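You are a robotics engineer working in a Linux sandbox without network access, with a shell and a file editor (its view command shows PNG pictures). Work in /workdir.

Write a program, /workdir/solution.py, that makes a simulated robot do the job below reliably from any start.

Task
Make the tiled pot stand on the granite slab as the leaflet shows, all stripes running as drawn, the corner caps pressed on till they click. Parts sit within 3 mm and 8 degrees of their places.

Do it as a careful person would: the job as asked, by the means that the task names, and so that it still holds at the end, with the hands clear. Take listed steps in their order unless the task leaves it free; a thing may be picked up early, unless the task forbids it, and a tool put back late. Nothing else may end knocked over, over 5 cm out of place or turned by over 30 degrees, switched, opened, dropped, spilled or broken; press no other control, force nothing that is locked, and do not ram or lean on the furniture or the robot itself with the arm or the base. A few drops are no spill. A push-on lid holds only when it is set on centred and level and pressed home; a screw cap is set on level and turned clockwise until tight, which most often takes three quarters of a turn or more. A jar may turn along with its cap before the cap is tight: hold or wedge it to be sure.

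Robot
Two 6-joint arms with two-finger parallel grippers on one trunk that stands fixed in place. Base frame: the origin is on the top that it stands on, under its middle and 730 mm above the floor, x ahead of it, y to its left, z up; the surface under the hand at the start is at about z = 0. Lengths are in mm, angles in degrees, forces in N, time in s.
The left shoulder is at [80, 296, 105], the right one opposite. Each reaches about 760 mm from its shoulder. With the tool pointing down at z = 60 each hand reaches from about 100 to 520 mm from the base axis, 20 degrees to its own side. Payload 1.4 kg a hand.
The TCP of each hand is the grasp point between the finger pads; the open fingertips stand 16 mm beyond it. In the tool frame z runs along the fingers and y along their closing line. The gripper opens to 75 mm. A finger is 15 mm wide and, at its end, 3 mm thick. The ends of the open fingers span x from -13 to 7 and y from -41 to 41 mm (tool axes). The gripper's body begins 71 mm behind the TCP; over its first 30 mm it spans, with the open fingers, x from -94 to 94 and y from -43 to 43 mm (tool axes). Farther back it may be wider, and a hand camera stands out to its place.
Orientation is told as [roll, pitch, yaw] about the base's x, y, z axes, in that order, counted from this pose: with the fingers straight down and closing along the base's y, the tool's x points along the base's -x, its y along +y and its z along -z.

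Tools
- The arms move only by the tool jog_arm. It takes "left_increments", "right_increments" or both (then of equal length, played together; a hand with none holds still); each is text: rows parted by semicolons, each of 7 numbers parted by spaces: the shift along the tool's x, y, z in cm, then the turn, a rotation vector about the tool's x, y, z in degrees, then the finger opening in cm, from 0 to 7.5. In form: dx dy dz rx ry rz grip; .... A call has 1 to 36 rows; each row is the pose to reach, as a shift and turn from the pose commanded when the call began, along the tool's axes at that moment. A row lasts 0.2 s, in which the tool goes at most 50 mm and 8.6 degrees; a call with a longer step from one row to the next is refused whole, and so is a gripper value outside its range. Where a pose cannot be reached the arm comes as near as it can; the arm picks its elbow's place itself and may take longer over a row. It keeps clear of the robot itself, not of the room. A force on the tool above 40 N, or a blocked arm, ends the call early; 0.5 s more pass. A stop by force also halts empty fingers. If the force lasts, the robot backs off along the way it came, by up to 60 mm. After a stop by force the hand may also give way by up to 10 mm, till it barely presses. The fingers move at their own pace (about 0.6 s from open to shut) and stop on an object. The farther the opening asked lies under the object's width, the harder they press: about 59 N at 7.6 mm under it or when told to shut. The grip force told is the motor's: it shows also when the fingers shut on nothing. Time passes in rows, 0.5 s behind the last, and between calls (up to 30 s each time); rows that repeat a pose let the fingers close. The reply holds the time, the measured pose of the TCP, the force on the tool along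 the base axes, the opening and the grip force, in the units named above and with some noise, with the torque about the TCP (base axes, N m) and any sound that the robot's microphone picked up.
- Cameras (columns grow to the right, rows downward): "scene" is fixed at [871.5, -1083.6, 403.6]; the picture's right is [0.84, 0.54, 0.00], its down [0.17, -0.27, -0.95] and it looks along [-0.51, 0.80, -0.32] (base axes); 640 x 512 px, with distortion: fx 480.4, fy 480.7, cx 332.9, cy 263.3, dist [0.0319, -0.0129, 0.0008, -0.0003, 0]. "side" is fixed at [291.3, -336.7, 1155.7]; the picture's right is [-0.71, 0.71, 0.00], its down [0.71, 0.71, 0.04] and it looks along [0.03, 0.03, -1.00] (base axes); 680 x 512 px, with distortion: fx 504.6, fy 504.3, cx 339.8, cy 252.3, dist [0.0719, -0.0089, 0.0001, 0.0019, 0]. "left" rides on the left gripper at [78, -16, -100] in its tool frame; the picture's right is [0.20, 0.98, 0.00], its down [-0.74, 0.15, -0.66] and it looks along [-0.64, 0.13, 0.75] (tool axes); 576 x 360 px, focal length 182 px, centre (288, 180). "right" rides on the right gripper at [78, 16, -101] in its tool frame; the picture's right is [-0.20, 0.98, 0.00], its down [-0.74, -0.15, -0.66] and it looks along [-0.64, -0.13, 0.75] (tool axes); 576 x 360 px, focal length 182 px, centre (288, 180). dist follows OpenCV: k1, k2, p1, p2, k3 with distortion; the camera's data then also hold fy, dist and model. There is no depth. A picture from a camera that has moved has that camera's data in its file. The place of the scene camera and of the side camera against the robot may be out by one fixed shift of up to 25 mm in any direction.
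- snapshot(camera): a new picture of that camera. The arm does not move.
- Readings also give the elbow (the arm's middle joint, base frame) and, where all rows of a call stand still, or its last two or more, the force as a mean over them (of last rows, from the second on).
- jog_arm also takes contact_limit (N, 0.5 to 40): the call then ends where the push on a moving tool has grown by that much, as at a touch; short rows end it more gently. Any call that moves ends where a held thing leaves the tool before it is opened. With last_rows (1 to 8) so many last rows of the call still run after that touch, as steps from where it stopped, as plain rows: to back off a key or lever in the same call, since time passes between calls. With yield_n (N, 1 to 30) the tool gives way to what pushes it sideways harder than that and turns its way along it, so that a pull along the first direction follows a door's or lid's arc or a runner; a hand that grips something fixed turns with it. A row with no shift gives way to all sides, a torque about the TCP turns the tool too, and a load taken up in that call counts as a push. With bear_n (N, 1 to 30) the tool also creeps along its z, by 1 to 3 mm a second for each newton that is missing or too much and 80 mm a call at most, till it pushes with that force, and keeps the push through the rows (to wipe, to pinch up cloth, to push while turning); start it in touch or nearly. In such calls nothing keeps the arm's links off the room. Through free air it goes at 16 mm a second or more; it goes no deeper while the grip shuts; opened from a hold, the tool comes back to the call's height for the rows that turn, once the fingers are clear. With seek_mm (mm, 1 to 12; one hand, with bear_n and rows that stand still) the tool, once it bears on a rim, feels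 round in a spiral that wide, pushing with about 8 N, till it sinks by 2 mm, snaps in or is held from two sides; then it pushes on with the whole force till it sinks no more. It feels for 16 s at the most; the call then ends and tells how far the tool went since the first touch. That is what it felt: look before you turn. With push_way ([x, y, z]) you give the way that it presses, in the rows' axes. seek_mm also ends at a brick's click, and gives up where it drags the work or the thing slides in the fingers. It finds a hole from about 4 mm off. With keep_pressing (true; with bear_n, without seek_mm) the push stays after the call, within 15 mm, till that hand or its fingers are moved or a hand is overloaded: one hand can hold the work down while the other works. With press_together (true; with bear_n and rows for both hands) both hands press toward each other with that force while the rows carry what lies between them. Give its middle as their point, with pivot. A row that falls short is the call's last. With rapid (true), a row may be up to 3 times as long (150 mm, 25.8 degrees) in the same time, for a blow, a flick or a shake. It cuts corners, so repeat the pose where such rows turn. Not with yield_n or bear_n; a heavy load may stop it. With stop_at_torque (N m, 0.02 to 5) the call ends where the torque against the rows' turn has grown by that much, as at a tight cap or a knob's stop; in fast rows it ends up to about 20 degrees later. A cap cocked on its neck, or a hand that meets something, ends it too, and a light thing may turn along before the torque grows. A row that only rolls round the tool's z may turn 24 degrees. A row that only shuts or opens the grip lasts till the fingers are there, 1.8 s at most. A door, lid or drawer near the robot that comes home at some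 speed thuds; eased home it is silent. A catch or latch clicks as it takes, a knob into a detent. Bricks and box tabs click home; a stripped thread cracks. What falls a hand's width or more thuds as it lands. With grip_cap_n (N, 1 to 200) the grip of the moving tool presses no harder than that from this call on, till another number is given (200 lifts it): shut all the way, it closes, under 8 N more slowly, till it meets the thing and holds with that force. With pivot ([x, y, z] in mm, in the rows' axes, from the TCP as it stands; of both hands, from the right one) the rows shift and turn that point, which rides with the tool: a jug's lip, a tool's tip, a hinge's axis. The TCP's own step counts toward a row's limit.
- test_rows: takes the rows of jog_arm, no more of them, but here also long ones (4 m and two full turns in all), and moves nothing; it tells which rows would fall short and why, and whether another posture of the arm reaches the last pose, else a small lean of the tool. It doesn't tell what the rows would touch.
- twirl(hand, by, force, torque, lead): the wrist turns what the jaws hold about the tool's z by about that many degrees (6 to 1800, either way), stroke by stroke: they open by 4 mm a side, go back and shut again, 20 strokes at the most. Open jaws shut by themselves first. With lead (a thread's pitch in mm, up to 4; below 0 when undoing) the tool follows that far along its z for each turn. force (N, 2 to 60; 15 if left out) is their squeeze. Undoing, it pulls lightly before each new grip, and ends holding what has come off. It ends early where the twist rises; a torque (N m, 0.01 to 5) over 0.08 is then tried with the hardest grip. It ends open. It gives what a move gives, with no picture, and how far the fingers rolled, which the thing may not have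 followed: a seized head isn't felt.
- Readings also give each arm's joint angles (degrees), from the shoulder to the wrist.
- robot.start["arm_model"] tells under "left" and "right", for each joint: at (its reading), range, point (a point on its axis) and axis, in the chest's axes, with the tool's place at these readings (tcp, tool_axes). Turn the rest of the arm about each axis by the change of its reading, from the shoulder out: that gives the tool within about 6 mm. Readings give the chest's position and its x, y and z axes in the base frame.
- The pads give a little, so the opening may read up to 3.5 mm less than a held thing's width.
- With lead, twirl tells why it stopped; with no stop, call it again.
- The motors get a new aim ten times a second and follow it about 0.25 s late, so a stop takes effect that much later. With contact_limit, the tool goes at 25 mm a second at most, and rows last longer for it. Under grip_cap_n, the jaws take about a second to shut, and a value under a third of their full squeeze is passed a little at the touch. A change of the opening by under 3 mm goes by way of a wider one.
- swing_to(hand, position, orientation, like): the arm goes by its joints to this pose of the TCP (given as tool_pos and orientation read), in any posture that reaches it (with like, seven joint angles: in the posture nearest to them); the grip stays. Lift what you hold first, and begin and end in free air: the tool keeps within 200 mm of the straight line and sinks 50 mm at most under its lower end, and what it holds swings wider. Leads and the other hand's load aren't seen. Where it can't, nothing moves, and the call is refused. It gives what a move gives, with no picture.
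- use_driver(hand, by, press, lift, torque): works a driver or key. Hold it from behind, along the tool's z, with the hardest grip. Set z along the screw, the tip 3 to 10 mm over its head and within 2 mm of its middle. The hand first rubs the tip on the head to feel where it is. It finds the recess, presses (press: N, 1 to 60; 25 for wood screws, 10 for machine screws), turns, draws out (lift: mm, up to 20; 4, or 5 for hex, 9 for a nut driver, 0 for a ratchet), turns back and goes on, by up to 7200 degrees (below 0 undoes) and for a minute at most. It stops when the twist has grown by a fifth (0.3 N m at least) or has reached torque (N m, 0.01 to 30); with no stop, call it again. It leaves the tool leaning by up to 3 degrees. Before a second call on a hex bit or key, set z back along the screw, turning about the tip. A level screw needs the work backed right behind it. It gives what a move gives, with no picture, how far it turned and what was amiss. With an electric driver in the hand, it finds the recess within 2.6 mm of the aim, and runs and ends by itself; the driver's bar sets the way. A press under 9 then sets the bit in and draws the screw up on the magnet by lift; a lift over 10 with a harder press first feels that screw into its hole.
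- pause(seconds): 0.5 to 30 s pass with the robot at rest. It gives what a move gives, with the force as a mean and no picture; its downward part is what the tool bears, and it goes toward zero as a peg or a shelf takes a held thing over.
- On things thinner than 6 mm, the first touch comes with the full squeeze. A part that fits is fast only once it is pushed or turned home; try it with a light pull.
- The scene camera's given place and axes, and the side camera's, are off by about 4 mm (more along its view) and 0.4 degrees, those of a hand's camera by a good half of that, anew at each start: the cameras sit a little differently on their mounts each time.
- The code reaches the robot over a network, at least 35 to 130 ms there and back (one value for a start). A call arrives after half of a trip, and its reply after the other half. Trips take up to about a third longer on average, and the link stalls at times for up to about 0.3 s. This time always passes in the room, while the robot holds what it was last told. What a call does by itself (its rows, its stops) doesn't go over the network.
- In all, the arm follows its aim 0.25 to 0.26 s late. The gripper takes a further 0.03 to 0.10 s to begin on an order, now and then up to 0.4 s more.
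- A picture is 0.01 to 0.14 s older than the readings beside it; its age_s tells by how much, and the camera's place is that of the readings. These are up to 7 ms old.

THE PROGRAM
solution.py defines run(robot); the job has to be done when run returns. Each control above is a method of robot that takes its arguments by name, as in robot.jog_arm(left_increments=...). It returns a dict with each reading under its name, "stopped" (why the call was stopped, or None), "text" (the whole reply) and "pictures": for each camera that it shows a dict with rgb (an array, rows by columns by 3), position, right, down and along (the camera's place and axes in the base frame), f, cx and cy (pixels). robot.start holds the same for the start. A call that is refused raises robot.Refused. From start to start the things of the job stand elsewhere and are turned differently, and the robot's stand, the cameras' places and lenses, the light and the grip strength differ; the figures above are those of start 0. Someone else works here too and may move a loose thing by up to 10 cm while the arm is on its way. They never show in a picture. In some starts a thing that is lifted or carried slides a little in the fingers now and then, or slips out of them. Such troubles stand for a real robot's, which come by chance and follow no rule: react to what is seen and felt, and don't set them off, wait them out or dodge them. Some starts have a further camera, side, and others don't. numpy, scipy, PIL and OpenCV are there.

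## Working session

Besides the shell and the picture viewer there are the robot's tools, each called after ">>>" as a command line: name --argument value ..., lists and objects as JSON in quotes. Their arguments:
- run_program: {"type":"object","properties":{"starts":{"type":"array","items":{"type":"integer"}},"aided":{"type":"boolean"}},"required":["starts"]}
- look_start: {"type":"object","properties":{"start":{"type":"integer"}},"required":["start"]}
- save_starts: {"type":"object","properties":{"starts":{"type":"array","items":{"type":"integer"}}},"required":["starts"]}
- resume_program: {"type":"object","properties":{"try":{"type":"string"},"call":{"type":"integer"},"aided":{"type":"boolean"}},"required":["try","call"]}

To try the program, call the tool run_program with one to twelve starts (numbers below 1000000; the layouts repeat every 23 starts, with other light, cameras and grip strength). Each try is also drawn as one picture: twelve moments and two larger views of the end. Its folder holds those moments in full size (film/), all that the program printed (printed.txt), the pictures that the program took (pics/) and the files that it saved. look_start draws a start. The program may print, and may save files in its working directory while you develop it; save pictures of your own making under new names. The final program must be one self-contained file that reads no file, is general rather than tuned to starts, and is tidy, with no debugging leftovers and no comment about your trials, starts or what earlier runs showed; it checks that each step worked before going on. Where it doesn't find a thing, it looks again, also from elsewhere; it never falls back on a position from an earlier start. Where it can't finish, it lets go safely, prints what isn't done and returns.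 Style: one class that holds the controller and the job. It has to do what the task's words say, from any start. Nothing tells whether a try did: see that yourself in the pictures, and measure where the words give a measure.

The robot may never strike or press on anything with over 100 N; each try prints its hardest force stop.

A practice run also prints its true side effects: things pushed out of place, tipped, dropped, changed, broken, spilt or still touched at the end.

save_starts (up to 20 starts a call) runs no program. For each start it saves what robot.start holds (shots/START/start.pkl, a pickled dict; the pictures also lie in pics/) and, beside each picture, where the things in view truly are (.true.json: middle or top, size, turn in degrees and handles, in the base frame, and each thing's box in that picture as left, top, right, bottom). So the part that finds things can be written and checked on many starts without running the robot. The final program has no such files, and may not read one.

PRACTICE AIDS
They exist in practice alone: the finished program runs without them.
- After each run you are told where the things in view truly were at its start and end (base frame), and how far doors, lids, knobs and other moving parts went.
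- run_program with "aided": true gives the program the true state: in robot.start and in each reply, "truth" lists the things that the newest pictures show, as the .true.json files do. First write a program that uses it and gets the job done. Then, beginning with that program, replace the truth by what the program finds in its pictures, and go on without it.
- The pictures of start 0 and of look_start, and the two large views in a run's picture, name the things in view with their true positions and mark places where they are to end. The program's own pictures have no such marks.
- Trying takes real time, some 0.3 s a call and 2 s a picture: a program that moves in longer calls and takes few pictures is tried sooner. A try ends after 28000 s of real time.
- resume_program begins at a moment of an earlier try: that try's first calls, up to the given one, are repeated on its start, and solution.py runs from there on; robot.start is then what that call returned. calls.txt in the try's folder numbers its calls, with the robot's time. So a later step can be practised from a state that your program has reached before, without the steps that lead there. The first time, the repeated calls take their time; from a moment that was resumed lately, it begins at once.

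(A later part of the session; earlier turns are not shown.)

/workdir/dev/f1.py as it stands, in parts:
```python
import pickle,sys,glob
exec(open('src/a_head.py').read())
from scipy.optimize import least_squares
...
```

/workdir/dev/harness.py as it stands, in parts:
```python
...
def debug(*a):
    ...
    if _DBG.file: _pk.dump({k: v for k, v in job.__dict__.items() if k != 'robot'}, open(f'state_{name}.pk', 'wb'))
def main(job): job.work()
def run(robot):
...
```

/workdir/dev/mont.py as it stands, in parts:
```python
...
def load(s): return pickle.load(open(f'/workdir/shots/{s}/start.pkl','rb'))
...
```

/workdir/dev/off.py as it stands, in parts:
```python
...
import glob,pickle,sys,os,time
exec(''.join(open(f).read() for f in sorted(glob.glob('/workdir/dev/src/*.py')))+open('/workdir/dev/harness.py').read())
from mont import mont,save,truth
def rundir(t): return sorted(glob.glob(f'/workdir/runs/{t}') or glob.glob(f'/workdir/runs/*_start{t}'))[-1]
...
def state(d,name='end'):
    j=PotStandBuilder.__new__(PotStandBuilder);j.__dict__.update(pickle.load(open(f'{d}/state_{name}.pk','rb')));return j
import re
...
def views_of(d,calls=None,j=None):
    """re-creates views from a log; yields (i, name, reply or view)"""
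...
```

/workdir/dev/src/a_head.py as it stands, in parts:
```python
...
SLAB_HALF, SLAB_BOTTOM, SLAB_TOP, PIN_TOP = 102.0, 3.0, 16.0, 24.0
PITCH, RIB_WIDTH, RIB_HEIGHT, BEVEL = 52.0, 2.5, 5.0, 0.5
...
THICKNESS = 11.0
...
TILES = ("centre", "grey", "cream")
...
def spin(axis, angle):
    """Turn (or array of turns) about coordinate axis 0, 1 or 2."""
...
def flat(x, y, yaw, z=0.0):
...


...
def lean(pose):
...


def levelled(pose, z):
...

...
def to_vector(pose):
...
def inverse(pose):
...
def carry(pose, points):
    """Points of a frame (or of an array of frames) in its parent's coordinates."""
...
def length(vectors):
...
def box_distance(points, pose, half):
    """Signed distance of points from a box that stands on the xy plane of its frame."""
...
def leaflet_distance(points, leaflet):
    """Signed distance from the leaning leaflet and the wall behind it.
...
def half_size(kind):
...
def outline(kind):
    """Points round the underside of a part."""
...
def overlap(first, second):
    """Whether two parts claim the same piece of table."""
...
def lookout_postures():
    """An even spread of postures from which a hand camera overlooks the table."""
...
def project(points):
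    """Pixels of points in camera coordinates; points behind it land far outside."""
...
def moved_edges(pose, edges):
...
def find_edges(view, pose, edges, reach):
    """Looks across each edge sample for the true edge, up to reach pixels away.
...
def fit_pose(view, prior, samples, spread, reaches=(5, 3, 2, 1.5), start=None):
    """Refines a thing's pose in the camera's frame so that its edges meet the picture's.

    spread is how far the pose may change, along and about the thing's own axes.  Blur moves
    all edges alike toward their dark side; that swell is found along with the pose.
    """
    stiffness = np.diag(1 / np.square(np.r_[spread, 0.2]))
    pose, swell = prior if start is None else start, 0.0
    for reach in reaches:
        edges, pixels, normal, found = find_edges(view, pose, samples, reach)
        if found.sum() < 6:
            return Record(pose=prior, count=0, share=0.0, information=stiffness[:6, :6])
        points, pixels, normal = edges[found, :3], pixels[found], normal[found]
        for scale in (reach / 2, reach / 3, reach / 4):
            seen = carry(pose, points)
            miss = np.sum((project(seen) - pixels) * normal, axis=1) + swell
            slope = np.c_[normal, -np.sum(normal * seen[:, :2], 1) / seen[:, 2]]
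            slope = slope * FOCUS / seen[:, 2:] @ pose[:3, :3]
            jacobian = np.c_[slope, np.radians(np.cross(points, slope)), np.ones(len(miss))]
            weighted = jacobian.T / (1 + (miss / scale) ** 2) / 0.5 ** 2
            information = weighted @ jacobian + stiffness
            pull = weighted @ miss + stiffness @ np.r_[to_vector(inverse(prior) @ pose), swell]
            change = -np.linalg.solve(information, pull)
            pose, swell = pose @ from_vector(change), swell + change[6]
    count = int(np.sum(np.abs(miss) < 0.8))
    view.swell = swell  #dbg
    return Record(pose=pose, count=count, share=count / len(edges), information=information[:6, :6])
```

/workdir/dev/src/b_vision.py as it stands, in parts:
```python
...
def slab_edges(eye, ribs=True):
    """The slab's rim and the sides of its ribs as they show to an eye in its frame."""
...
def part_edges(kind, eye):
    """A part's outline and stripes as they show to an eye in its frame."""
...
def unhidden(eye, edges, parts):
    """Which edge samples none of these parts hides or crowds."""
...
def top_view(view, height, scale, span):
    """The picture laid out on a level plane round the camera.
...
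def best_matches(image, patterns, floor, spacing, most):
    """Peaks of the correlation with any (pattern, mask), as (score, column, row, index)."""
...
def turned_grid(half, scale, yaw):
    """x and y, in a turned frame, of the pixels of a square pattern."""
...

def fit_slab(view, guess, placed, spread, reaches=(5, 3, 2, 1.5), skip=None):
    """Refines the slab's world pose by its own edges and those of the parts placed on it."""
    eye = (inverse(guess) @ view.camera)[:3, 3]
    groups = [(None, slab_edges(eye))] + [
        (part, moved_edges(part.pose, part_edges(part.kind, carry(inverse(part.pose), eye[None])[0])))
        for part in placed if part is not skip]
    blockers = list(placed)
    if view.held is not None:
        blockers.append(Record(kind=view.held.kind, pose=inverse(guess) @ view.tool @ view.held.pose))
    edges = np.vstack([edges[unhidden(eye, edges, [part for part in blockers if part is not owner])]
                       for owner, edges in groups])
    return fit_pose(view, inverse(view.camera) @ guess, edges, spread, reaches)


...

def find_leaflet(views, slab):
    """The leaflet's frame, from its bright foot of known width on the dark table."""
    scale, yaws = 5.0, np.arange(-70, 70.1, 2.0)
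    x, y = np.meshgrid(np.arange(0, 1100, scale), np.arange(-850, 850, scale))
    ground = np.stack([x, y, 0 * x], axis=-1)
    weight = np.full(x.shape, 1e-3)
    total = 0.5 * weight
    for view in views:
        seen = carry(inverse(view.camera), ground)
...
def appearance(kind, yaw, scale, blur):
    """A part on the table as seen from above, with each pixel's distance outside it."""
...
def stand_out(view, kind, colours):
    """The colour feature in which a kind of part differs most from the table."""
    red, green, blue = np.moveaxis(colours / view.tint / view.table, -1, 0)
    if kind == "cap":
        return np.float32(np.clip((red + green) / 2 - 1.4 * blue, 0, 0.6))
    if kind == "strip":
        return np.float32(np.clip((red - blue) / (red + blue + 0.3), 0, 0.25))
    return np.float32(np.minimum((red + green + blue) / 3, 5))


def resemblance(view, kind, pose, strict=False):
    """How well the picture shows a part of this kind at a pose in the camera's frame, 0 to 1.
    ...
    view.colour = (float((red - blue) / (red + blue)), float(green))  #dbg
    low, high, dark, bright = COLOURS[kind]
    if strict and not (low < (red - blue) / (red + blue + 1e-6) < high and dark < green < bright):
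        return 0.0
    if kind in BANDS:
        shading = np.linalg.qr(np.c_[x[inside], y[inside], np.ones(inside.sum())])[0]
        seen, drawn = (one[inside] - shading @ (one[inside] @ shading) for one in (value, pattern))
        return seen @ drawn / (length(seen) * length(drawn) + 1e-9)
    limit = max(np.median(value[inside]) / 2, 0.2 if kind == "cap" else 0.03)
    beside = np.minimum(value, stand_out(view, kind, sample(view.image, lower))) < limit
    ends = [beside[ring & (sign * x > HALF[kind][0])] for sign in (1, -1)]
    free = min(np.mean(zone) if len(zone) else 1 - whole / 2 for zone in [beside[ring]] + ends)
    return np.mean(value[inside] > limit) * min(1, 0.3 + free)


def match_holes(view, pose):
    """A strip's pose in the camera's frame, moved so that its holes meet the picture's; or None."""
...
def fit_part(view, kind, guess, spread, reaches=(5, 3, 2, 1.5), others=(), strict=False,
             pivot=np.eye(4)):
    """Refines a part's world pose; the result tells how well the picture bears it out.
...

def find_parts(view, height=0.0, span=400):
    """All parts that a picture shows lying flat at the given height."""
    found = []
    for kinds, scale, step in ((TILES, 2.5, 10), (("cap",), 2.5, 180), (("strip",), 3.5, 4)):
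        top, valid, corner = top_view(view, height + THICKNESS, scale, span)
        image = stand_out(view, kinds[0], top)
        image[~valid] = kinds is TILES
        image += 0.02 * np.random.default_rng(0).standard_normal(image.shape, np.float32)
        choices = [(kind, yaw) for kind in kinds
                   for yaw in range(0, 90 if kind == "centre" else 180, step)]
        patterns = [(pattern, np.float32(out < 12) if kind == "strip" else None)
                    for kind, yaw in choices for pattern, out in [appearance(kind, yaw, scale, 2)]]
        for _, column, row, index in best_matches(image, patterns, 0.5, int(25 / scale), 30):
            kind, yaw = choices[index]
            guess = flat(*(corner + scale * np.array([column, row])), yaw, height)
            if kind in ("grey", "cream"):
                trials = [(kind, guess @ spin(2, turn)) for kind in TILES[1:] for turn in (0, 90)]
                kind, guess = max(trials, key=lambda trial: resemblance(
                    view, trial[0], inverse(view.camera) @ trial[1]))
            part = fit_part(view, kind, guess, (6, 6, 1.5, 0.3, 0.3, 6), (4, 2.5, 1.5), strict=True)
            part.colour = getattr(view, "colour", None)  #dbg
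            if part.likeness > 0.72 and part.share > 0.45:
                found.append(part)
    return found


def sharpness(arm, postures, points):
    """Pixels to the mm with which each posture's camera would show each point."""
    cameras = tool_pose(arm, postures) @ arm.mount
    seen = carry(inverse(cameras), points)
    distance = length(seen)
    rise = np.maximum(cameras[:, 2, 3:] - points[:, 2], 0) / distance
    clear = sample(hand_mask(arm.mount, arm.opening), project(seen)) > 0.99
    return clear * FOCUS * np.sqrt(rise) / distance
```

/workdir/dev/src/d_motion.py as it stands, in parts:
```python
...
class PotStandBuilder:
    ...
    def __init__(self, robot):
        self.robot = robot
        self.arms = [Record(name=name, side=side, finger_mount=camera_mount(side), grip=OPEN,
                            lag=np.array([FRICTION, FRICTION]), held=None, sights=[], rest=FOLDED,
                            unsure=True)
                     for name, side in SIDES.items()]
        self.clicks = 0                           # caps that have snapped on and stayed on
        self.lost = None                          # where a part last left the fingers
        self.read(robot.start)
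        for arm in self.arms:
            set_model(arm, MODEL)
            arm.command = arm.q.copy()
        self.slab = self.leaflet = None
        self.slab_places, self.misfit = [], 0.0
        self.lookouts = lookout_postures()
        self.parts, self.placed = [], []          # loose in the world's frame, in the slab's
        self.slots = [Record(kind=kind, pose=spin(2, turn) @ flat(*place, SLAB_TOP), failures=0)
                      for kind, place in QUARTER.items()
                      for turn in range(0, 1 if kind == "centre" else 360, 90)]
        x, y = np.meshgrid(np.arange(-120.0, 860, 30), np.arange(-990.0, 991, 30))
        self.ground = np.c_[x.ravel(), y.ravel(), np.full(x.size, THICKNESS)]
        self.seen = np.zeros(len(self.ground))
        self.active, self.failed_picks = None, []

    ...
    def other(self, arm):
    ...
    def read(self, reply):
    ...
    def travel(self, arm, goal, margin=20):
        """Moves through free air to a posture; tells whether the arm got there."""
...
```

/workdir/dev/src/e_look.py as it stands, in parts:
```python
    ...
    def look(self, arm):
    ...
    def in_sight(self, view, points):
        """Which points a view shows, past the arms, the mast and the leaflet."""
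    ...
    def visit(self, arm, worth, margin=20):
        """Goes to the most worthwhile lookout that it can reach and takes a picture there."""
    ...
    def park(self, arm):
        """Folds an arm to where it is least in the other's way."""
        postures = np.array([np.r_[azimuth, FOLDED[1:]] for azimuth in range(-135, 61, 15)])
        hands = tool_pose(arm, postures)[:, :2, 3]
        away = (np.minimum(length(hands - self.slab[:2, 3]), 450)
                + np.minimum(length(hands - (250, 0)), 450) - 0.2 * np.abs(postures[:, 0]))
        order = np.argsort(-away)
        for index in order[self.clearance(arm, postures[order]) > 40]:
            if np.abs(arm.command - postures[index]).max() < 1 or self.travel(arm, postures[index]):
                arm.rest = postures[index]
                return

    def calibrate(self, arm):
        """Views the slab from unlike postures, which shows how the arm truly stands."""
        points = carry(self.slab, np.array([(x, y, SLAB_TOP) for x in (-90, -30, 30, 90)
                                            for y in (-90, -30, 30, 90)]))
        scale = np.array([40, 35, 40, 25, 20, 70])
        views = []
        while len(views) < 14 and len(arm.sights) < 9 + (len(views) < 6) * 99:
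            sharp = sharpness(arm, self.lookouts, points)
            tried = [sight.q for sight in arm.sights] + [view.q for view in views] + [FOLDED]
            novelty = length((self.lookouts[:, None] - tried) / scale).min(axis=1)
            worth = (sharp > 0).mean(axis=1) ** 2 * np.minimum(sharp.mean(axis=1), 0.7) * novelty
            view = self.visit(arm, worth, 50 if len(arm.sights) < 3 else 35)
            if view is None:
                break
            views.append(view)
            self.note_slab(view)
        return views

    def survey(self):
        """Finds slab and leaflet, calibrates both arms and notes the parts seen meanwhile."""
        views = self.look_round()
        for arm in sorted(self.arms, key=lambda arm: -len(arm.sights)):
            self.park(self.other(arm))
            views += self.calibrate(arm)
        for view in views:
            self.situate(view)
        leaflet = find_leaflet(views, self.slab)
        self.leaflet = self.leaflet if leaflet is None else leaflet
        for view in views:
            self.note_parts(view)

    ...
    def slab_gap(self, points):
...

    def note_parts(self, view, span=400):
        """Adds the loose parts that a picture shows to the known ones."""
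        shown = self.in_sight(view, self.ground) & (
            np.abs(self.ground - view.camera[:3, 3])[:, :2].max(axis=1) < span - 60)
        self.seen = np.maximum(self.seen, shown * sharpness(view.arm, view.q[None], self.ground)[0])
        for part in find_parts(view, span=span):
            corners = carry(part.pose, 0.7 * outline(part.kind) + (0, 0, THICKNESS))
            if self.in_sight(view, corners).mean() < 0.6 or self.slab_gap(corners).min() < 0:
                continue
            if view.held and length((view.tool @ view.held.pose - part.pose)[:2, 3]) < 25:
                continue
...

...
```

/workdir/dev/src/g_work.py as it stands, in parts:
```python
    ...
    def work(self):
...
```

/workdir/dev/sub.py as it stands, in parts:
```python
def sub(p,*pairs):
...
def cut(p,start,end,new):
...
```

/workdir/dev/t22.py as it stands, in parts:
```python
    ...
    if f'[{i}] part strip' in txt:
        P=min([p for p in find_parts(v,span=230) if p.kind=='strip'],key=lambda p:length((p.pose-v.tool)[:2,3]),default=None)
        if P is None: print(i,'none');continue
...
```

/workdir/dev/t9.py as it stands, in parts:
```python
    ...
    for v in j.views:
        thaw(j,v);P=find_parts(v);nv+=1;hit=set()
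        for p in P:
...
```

```bash
cd /workdir/dev; python3 - <<'E'
from sub import *
s=open('off.py').read()
s=s.replace("pickle.load(open(f'{d}/state_{name}.pk','rb')));return j","pickle.load(open(f'{d}/state_{name}.pk','rb')));upgrade(j);return j")
open('off.py','w').write(s)
s=open('harness.py').read()
s=s.replace("def main(job)","""def upgrade(j):
    for k, v in dict(clicks=0, lost=None, interest=np.ones(len(j.ground))).items(): j.__dict__.setdefault(k, v)
    for a in j.arms: a.__dict__.setdefault('unsure', True)
    j.lookouts = lookout_postures()
def restore(job, path):
    r = job.robot; job.__dict__.update(_pk.load(open(path, 'rb'))); job.robot = r; job.__dict__.pop('views', None); upgrade(job)
    if 'clock' in r.start: job.read(r.start)
    for a in job.arms: a.unsure = True
def main(job)""")
open('harness.py','w').write(s)

sub('a_head.py',('np.r_[spread, 0.2]','np.r_[spread, 0.1]'),
('''            return Record(pose=prior, count=0, share=0.0, information=stiffness[:6, :6])
''','''            return Record(pose=prior, count=0, share=0.0)
'''),
('''    count = int(np.sum(np.abs(miss) < 0.8))
    view.swell = swell  #dbg
    return Record(pose=pose, count=count, share=count / len(edges), information=information[:6, :6])
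''','''    found[found] = np.abs(miss) < 0.8
    view.swell = swell  #dbg
    return Record(pose=pose, count=found.sum(), share=found.mean(), edges=edges, met=found,
                  information=information[:6, :6])
'''))
cut('b_vision.py','def fit_slab(','def find_leaflet(','''def fit_slab(view, guess, placed, spread, reaches=(5, 3, 2, 1.5)):
    """Refines the slab's pose by its own edges and those of the parts placed on it.

    The fit is sound if the edges meet the picture's in both directions, at the rim and inside.
    """
    eye = (inverse(guess) @ view.camera)[:3, 3]
    groups = [(None, slab_edges(eye))] + [
        (part, moved_edges(part.pose, part_edges(part.kind, carry(inverse(part.pose), eye[None])[0])))
        for part in placed if part.kind != "cap"]
    blockers = list(placed)
    if view.held is not None:
        blockers.append(Record(kind=view.held.kind, pose=inverse(guess) @ view.tool @ view.held.pose))
    edges = np.vstack([edges[unhidden(eye, edges, [part for part in blockers if part is not owner])]
                       for owner, edges in groups])
    fit = fit_pose(view, inverse(view.camera) @ guess, edges, spread, reaches)
    fit.sound = fit.count > 50
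    if fit.sound:
        group = 2 * (np.abs(fit.edges[:, :2]).max(axis=1) > SLAB_HALF - 1) + (
            np.abs(fit.edges[:, 3]) > 0.7)
        fit.groups = [(int(np.sum(group == k)), round(float(fit.met[group == k].mean()), 2)) for k in range(4) if np.any(group == k)]  #dbg
        fit.sound = all(fit.met[group == k].mean() > 0.5 for k in range(4) if np.sum(group == k) > 9)
    return fit


def find_slab(view, placed=(), yaws=np.arange(0, 90, 7.5), least=120):
    """Finds the slab anywhere in a picture, from a rough place of the camera."""
    scale = 5.0
    top, valid, corner = top_view(view, SLAB_TOP, scale, 620)
    grey = top.mean(axis=2)
    grey[~valid] = np.median(grey[valid])
    patterns = []
    for yaw in yaws:
        x, y = turned_grid(150, scale, yaw)
        points = np.stack([x, y, 0 * x + SLAB_TOP + 1], axis=-1)
        bright = np.maximum(np.abs(x), np.abs(y)) < SLAB_HALF
        for part in placed:
            if part.kind == "strip":
                bright &= box_distance(points, part.pose, half_size("strip")) > 0
        patterns.append((np.float32(bright), None))
    fits, spread = [], (30, 30, 25, 4, 4, 10)
    for _, column, row, index in best_matches(grey, patterns, 0.4, 15, 3):
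        guess = flat(*(corner + scale * np.array([column, row])), yaws[index])
        pose = inverse(view.camera) @ guess
        rim = fit_pose(view, pose, slab_edges(inverse(pose)[:3, 3], ribs=False), spread,
                       (14, 10, 6, 4))
        fits += [fit_slab(view, start, placed, spread, (8, 6, 4, 3, 2, 1.5))
                 for start in (guess, view.camera @ rim.pose)]
    fits = [fit for fit in fits if fit.count > least and fit.share > (0.65 if placed else 0.8)
            and lean(view.camera @ fit.pose) < 10]
    return max(fits, key=lambda fit: fit.count, default=None)


''')
sub('b_vision.py',('np.clip((red - blue) / (red + blue + 0.3), 0, 0.25)','np.clip((red - green) / (red + green + 0.3) - 0.01, 0, 0.11)'),
('0.2 if kind == "cap" else 0.03)','0.2 if kind == "cap" else 0.015)'))
cut('b_vision.py','def find_parts(','def sharpness(','''def find_parts(view, span, stray=None):
    """The parts that lie on the table within span of the camera.

    With stray, the parts of that kind that lie any way up on or against the slab instead.
    """
    found, height = [], SLAB_TOP + RIB_HEIGHT if stray else 0.0
    spread = (6, 6, 8, 6, 6, 6) if stray else (6, 6, 1.5, 0.3, 0.3, 6)
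    for kinds, scale, step in ((TILES, 2.5, 10), (("cap",), 2.5, 180), (("strip",), 3.5, 4)):
        if stray and stray not in kinds:
            continue
        top, valid, corner = top_view(view, height + THICKNESS, scale, span)
        image = stand_out(view, kinds[0], top)
        image[~valid] = kinds is TILES
        image += 0.01 * np.random.default_rng(0).standard_normal(image.shape, np.float32)
        choices = [(kind, yaw) for kind in ([stray] if stray else kinds)
                   for yaw in range(0, 90 if kind == "centre" else 180, step)]
        border = 12 if "strip" in kinds else 0 if stray in TILES else None
        patterns = [(pattern, None if border is None else np.float32(out < border))
                    for kind, yaw in choices for pattern, out in [appearance(kind, yaw, scale, 2)]]
        for _, column, row, index in best_matches(image, patterns, 0.5, int(25 / scale), 30):
            kind, yaw = choices[index]
            guess = flat(*(corner + scale * np.array([column, row])), yaw, height)
            if kind in ("grey", "cream") and not stray:
                trials = [(kind, guess @ spin(2, turn)) for kind in TILES[1:] for turn in (0, 90)]
                kind, guess = max(trials, key=lambda trial: resemblance(
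                    view, trial[0], inverse(view.camera) @ trial[1], strict=True))
            part = fit_part(view, kind, guess, spread, (6, 4, 2.5, 1.5)[not stray:], strict=not stray)
            part.colour = getattr(view, "colour", None)  #dbg
            if part.likeness > 0.72 and part.share > 0.45:
                found.append(part)
    return found


''')
sub('d_motion.py',('''        self.seen = np.zeros(len(self.ground))
''','''        self.seen, self.interest = np.zeros(len(self.ground)), np.ones(len(self.ground))
'''))
cut('e_look.py','    def note_parts(',None,'''    def on_slab(self):
        """The placed parts, in the world's frame."""
        return [Record(kind=part.kind, pose=self.slab @ part.pose) for part in self.placed]

    def drop(self, part):
        self.parts = [known for known in self.parts if known is not part]

    def note_parts(self, view, span=400, stray=None):
        """Adds the loose parts that a picture shows to the known ones."""
        shown = self.in_sight(view, self.ground) & (
            np.abs(self.ground - view.camera[:3, 3])[:, :2].max(axis=1) < span - 60)
        self.seen = np.maximum(self.seen, shown * sharpness(view.arm, view.q[None], self.ground)[0])
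        found = [part for part in find_parts(view, span)
                 if self.slab_gap(carry(part.pose, 0.7 * outline(part.kind))).min() > 0]
        if stray and (self.slab_gap(self.ground[shown]) < 0).any():
            found += [part for part in find_parts(view, span, stray)
                      if part.sharpness > 0.55 and part.pose[2, 3] > 5
                      and self.slab_gap(carry(part.pose, outline(stray))).min() < 10
                      and all(length((part.pose - fixed.pose)[:3, 3]) > 6 for fixed in self.on_slab())]
        for part in found:
            corners = carry(part.pose, 0.7 * outline(part.kind) + (0, 0, THICKNESS))
            if self.in_sight(view, corners).mean() < 0.6:
                continue
            rivals = [known for known in self.parts if overlap(known, part)]
            if all(part.sharpness > min(0.85 * known.sharpness, 0.7) for known in rivals):
                self.parts = [known for known in self.parts if not overlap(known, part)] + [part]

    def loose(self, kind):
        return [part for part in self.parts if part.kind == kind]

    def doubt(self, pose):
        """Marks the surroundings of a place as worth another look."""
        near = length(self.ground[:, :2] - pose[:2, 3]) < 140
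        self.seen[near], self.interest[near] = 0, 5

    def search(self, kind):
        """Looks over what it has not yet seen well, till it knows one more such part."""
        reach = np.min([length(self.ground - arm.base[:3, 3]) for arm in self.arms], axis=0)
        weight = self.interest * (leaflet_distance(self.ground, self.leaflet) > 5) * (reach < 800)
        weight /= 1 + (length(self.ground - self.slab[:3, 3]) / 330) ** 4
        wanted = np.where((self.slab_gap(self.ground) < 15) & (self.interest > 1), 0.7, 0.45)
        known = len(self.loose(kind))
        for _ in range(14):
            cells = np.flatnonzero(weight * (wanted - self.seen) > 0.002)
            if not len(cells):
                break
            sharp = [np.minimum(sharpness(arm, self.lookouts, self.ground[cells]), wanted[cells])
                     for arm in self.arms]
            gains = [(np.maximum(one - np.maximum(self.seen[cells], 0.2), 0) @ weight[cells])
                     * (1.3 if arm is self.active else 1) for arm, one in zip(self.arms, sharp)]
            index = int(np.argmax([gain.max() for gain in gains]))
            arm = self.take_over(self.arms[index])
            view = self.visit(arm, gains[index])
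            if view is None:
                weight[cells] *= np.where(sharp[index][gains[index].argmax()] > 0.2, 0.3, 1)
                continue
            self.note_parts(view, stray=kind if wanted.max() > 0.5 else None)
            weight *= np.where(sharpness(arm, view.q[None], self.ground)[0] > 0.3, 0.4, 1)
            debug("search", kind, arm.name, float(gains[index].max()), len(self.parts))  #dbg
            if len(self.loose(kind)) > known:
                return
        self.seen = np.minimum(self.seen, 0.31)       # the next search begins afresh
        self.doubt(self.slab)
''')
sub('e_look.py',('''    def calibrate(self, arm):''','''    def take_over(self, arm):
        """Makes way for an arm to work."""
        self.park(self.other(arm))
        self.active = arm
        return arm

    def calibrate(self, arm):'''),
('''            self.park(self.other(arm))
            views += self.calibrate(arm)''','''            views += self.calibrate(self.take_over(arm))'''),
('''        order = np.argsort(-away)
''','''        if np.abs(arm.command - arm.rest).max() < 1 and away[postures[:, 0] == arm.rest[0]] > away.max() - 30:
            return
        order = np.argsort(-away)
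'''),
('if np.abs(arm.command - postures[index]).max() < 1 or self.travel(arm, postures[index]):','if np.abs(arm.command - postures[index]).max() < 1 or self.travel(arm, postures[index]):'))
E
sed -i 's/find_parts(v)/find_parts(v,400)/' t9.py; sed -i 's/span=230/230/' t22.py; python3 t22.py | awk 'NR%3==0 || /pick/'; python3 t9.py | grep -A2 "^[a-z]" | grep -v "^--"
```

```text
264 pick z -0.16 [-13.39  -1.31 -54.02   0.28  -1.87  -0.34] -0.04 1.0
266 pick z 0.09 [-29.92   0.4  -21.19   0.76   0.45   0.34] -0.02 0.79
268 pick z -0.14 [-29.02   2.77 -19.57   1.51   1.64  -0.31] -0.1 0.92
271 pick z -0.18 [-12.28   1.23 -44.52   0.24  -0.01  -0.25] -0.04 1.0
273 pick z 0.03 [ -7.16   0.88 -16.4    0.92  -0.44   0.4 ] -0.2 0.84
275 pick z 0.57 [ -3.46   0.8  -16.31   1.98   0.62  -0.29] 0.06 0.83
277 pick z -0.21 [ -3.65  -0.4  -17.37   2.15  -0.02   0.04] -0.21 0.75
279 pick z 0.57 [ -3.56   1.81 -16.63   2.7    0.75  -0.15] 0.0 0.77
287 [ -3.85   0.1  -15.63   0.14   1.33  -0.13] 0.96 0.1 on slab [-89.01   0.05  13.7 ] 1.9 0.84 -0.1
293 [ -3.83   0.05 -15.77   0.03   1.13  -0.12] 0.97 0.08 on slab [-88.5    2.58  10.54] 5.5 0.84 0.9
299 [ -3.9   -0.07 -16.02  -0.01   1.28  -0.18] 0.97 0.04 on slab [-90.99   1.68   9.01] 5.5 0.89 3.7
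305 [ -3.82   0.17 -15.59   0.09   0.82  -0.05] 0.91 0.07 on slab [-90.17   1.43   8.58] 5.6 0.88 1.1
314 pick z -0.33 [ 14.89  -6.22 -49.04  -0.15  -0.02  -1.78] 0.05 0.99
316 pick z -0.59 [  5.23  -1.2  -23.64  -0.02   1.47   0.16] 0.01 0.96
318 pick z 0.02 [ -0.7   -1.24 -18.48   1.27   1.91  -0.52] 0.03 0.81
321 [ -0.88  -0.22 -16.96   0.19   2.29  -0.27] 1.0 0.07 on slab [  38.92 -192.35   18.22] 2.3 0.96 -0.7
327 [ -0.31  -0.08 -17.13   0.45   1.6   -0.07] 0.95 0.18 on slab [  1.72 -88.88   3.64] 5.6 0.9 0.9
333 [ -0.38  -0.09 -17.15   0.4    1.29   0.06] 0.96 0.15 on slab [  1.47 -88.45   6.13] 6.3 0.93 0.5
339 [ -0.6   -0.08 -16.88   0.38   1.66  -0.14] 0.93 0.17 on slab [ -0.38 -88.42   7.28] 6.6 0.91 -0.6
345 [ -0.63  -0.07 -17.06   0.38   0.98  -0.25] 1.0 0.14 on slab [ -0.53 -88.52   6.77] 6.5 0.9 0.1
355 pick z -0.94 [ -1.69  -0.36 -61.27   0.83  11.15   0.38] 0.1 0.91
357 pick z 1.62 [ -3.13  -1.36 -23.24   1.06  12.67  -0.72] 0.12 0.9
359 pick z 1.75 [ -4.7    0.65 -21.24   1.31  12.58  -0.31] 0.13 0.93
361 pick z -1.77 [ -0.75  -2.92 -23.98   1.02  11.05   0.49] 0.04 0.84
364 [  0.05  -1.02 -23.44   0.14   9.37   1.  ] 0.76 0.1 on slab [ 141.67 -326.88   11.68] 2.3 0.69 -0.7
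370 [  0.03  -0.77 -23.5    0.53   9.1    0.19] 0.68 0.17 on slab [ 3.27 89.79 -0.19] 7.4 0.8 8.3
376 [ -0.02  -0.81 -23.37   0.53   9.39   0.05] 0.71 0.18 on slab [ 3.96 89.7   0.06] 7.9 0.8 10.1
382 [  0.05  -0.73 -23.59   0.52   9.18   0.11] 0.64 0.16 on slab [ 4.13 89.83 -0.34] 7.8 0.8 10.4
388 [  0.12  -0.87 -23.36   0.54   8.9   -0.09] 0.67 0.15 on slab [ 4.37 89.63 -0.16] 7.8 0.8 8.9Traceback (most recent call last):
  File "/workdir/dev/t9.py", line 4, in <module>
    j=state(rundir(f"007_start{s}"));T=world_truth(s,j)
  File "/workdir/dev/off.py", line 36, in state
    j=PotStandBuilder.__new__(PotStandBuilder);j.__dict__.update(pickle.load(open(f'{d}/state_{name}.pk','rb')));upgrade(j);return j
                                                                                                                 ~~~~~~~^^^
  File "<string>", line 1555, in upgrade
AttributeError: 'PotStandBuilder' object has no attribute 'ground'
```

```bash
cd /workdir/dev; sed -i "s/np.ones(len(j.ground))/np.ones(2211)/" harness.py; python3 -c "
import numpy as np;print(len(np.arange(-120.0, 860, 30))*len(np.arange(-990.0, 991, 30)))"; cat > t24.py <<'E'
from off import *
import off;off.debug=lambda *a:0
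d=rundir('008_start2');j=state(d,'recal')
for j,i,v in views_of(d,(264,271,273,275,314,318,355,357,359,361),j):
    P=min([p for p in find_parts(v,230) if p.kind=='strip'],key=lambda p:length((p.pose-v.tool)[:2,3]),default=None)
    pose=inverse(v.camera)@levelled(P.pose,0)
    if (pose[:3,0]@pose[:3,3])>0: pose=pose@spin(2,180)
    st=match_holes(v,pose);E=part_edges('strip',inverse(pose)[:3,3])
    f=fit_pose(v,pose,E,(2,2,2,.3,.3,2),(4,3,2,1.5),st)
    e,px,nr,fd=find_edges(v,f.pose,E,3);m=np.sum((px-project(carry(f.pose,e[:,:3])))*nr,1)
    x,y,z=e[:,:3].T;hole=(np.abs(y)<3.7)&(np.abs(np.abs(x)-50)<3.7)
    G=dict(nh_out=hole&(x>52),nh_in=hole&(x>0)&(x<48),nh_side=hole&(abs(x-50)<2),fh_out=hole&(x<-52),fh_in=hole&(x<0)&(x>-48),fh_side=hole&(abs(x+50)<2),ne_top=(x>77)&(z>5),ne_bot=(x>77)&(z<5),fe=x<-77,
      **{f's{a}{b}':(y*a>8)&(x*b>0)&(abs(x)<77) for a in (1,-1) for b in (1,-1)})
    print(i,to_vector(inverse(pose)@st)[:3],(v.camera@f.pose)[2,3].round(1),round(f.share,2),' '.join(f'{k}={np.median(m[g&fd]):.1f}' for k,g in G.items() if (g&fd).any()))
E
python3 t24.py;python3 t9.py | grep -A2 "^[a-z]" | grep -v "^--"
```

```text
2211
264 [ 0.06  0.   -0.02] -0.2 1.0 nh_out=-0.1 nh_in=-0.1 nh_side=0.0 fh_out=0.2 fh_in=0.2 fh_side=0.3 fe=-0.0 s11=0.0 s1-1=-0.1 s-11=-0.4 s-1-1=-0.4
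271 [ 0.02 -0.02  0.12] -0.2 1.0 nh_out=-0.1 nh_in=0.1 nh_side=0.0 fh_out=0.1 fh_in=0.3 fh_side=0.3 fe=-0.0 s11=0.0 s1-1=-0.1 s-11=-0.3 s-1-1=-0.4
273 [-0.32  0.04 -0.18] 0.0 0.84 nh_out=0.9 nh_in=-0.9 nh_side=0.1 fh_out=0.2 fh_in=0.2 fh_side=0.3 ne_top=-0.0 fe=-0.1 s11=-0.3 s1-1=-0.3 s-11=-0.9 s-1-1=-0.7
275 [-0.28  0.   -0.02] 0.6 0.83 nh_out=0.3 nh_in=-0.1 nh_side=0.1 fh_out=0.3 fh_in=0.2 fh_side=0.3 ne_top=0.1 fe=0.0 s11=0.1 s1-1=0.0 s-11=-1.8 s-1-1=-0.4
314 [ 1.57 -0.32  1.85] -0.3 0.99 nh_out=-0.5 nh_in=0.9 nh_side=0.1 fh_out=0.2 fh_in=0.5 fh_side=0.2 ne_bot=-0.1 fe=0.1 s11=-0.1 s1-1=0.1 s-11=-0.4 s-1-1=0.4
318 [ 0.49 -0.19  0.82] 0.0 0.81 nh_out=-0.1 nh_in=0.1 nh_side=-0.2 fh_out=0.0 fh_in=0.4 fh_side=0.4 ne_bot=-0.0 fe=-0.0 s11=0.0 s1-1=0.0 s-11=-1.6 s-1-1=0.2
355 [ 0.01 -0.24  1.42] 1.5 0.93 nh_out=0.2 nh_in=0.0 nh_side=0.1 fh_out=0.4 fh_in=0.4 fh_side=0.4 ne_bot=0.1 fe=0.1 s11=0.1 s1-1=0.1 s-11=-0.8 s-1-1=0.2
357 [-0.19 -0.36  1.5 ] 1.6 0.9 nh_out=0.1 nh_in=0.2 nh_side=0.1 fh_out=0.2 fh_in=0.3 fh_side=0.5 ne_bot=0.1 fe=0.1 s11=0.2 s1-1=0.1 s-11=-2.0 s-1-1=0.1
359 [-0.18 -0.36  1.55] 1.7 0.93 nh_out=0.1 nh_in=0.1 nh_side=0.1 fh_out=0.2 fh_in=0.3 fh_side=0.3 ne_bot=0.1 fe=0.1 s11=0.2 s1-1=0.1 s-11=-1.9 s-1-1=0.1
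361 [ 3.01 -0.28  1.01] 1.5 0.95 nh_out=0.1 nh_in=0.1 nh_side=0.0 fh_out=0.4 fh_in=0.2 fh_side=0.4 ne_bot=0.1 fe=0.1 s11=0.2 s1-1=0.1 s-11=-2.2 s-1-1=0.1
cap good 49 bad 47 missed sharp [0.72 0.7  0.54 0.38 0.28 0.26 0.25 0.25 0.25 0.24 0.21 0.19]
  good 2/50/98 [0.3  0.8  0.67 0.35 0.32 1.2 ] [2.55 1.   0.92 0.51 0.54 1.57] [6.4  1.   1.   0.84 0.65 2.52]
  bad [13.15  0.79  0.68  0.37  0.29  1.33] [62.52  1.    0.92  0.49  0.55  1.61] [135.54   1.     1.     0.73   0.67   2.69]
strip good 33 bad 8 missed sharp [0.4  0.3  0.3  0.29 0.29 0.28 0.27 0.27 0.27 0.27 0.26 0.25]
  good 2/50/98 [0.43 0.87 0.68 0.41 0.09 0.93] [1.54 1.   0.97 0.52 0.2  1.08] [4.54 1.   1.   0.84 0.26 1.46]
  bad [20.35  0.72  0.52  0.43  0.09  0.66] [44.62  0.85  0.66  0.52  0.14  1.04] [77.67  1.    0.95  0.82  0.24  1.3 ]
centre good 21 bad 0 missed sharp [0.29 0.27 0.24 0.21 0.2  0.16 0.14 0.14 0.13 0.13 0.11 0.11]
  good 2/50/98 [0.96 0.83 0.83 0.47 0.1  1.98] [2.51 0.89 0.98 0.61 0.18 2.2 ] [5.62 0.92 1.   0.85 0.21 2.51]
grey good 64 bad 2 missed sharp [0.31 0.31 0.29 0.29 0.28 0.27 0.27 0.27 0.27 0.26 0.26 0.23]
  good 2/50/98 [ 0.54  0.86  0.61  0.37 -0.03  1.82] [3.1  0.95 0.87 0.51 0.03 2.25] [9.78 0.99 1.   0.82 0.05 2.86]
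  bad [ 4.18  0.77  0.62  0.42 -0.01  2.12] [8.16 0.81 0.62 0.43 0.02 2.15] [12.14  0.85  0.63  0.43  0.04  2.19]
cream good 82 bad 3 missed sharp [0.36 0.33 0.29 0.27 0.27 0.26 0.25 0.24 0.23 0.23 0.23 0.23]
  good 2/50/98 [1.36 0.78 0.76 0.34 0.   2.23] [4.19 0.93 0.98 0.5  0.07 2.79] [8.2  0.98 1.   0.7  0.1  3.28]
  bad [13.18  0.78  0.57  0.36 -0.    2.63] [18.23  0.81  0.74  0.4   0.03  2.94] [20.27  0.94  0.9   0.41  0.05  2.96]
```

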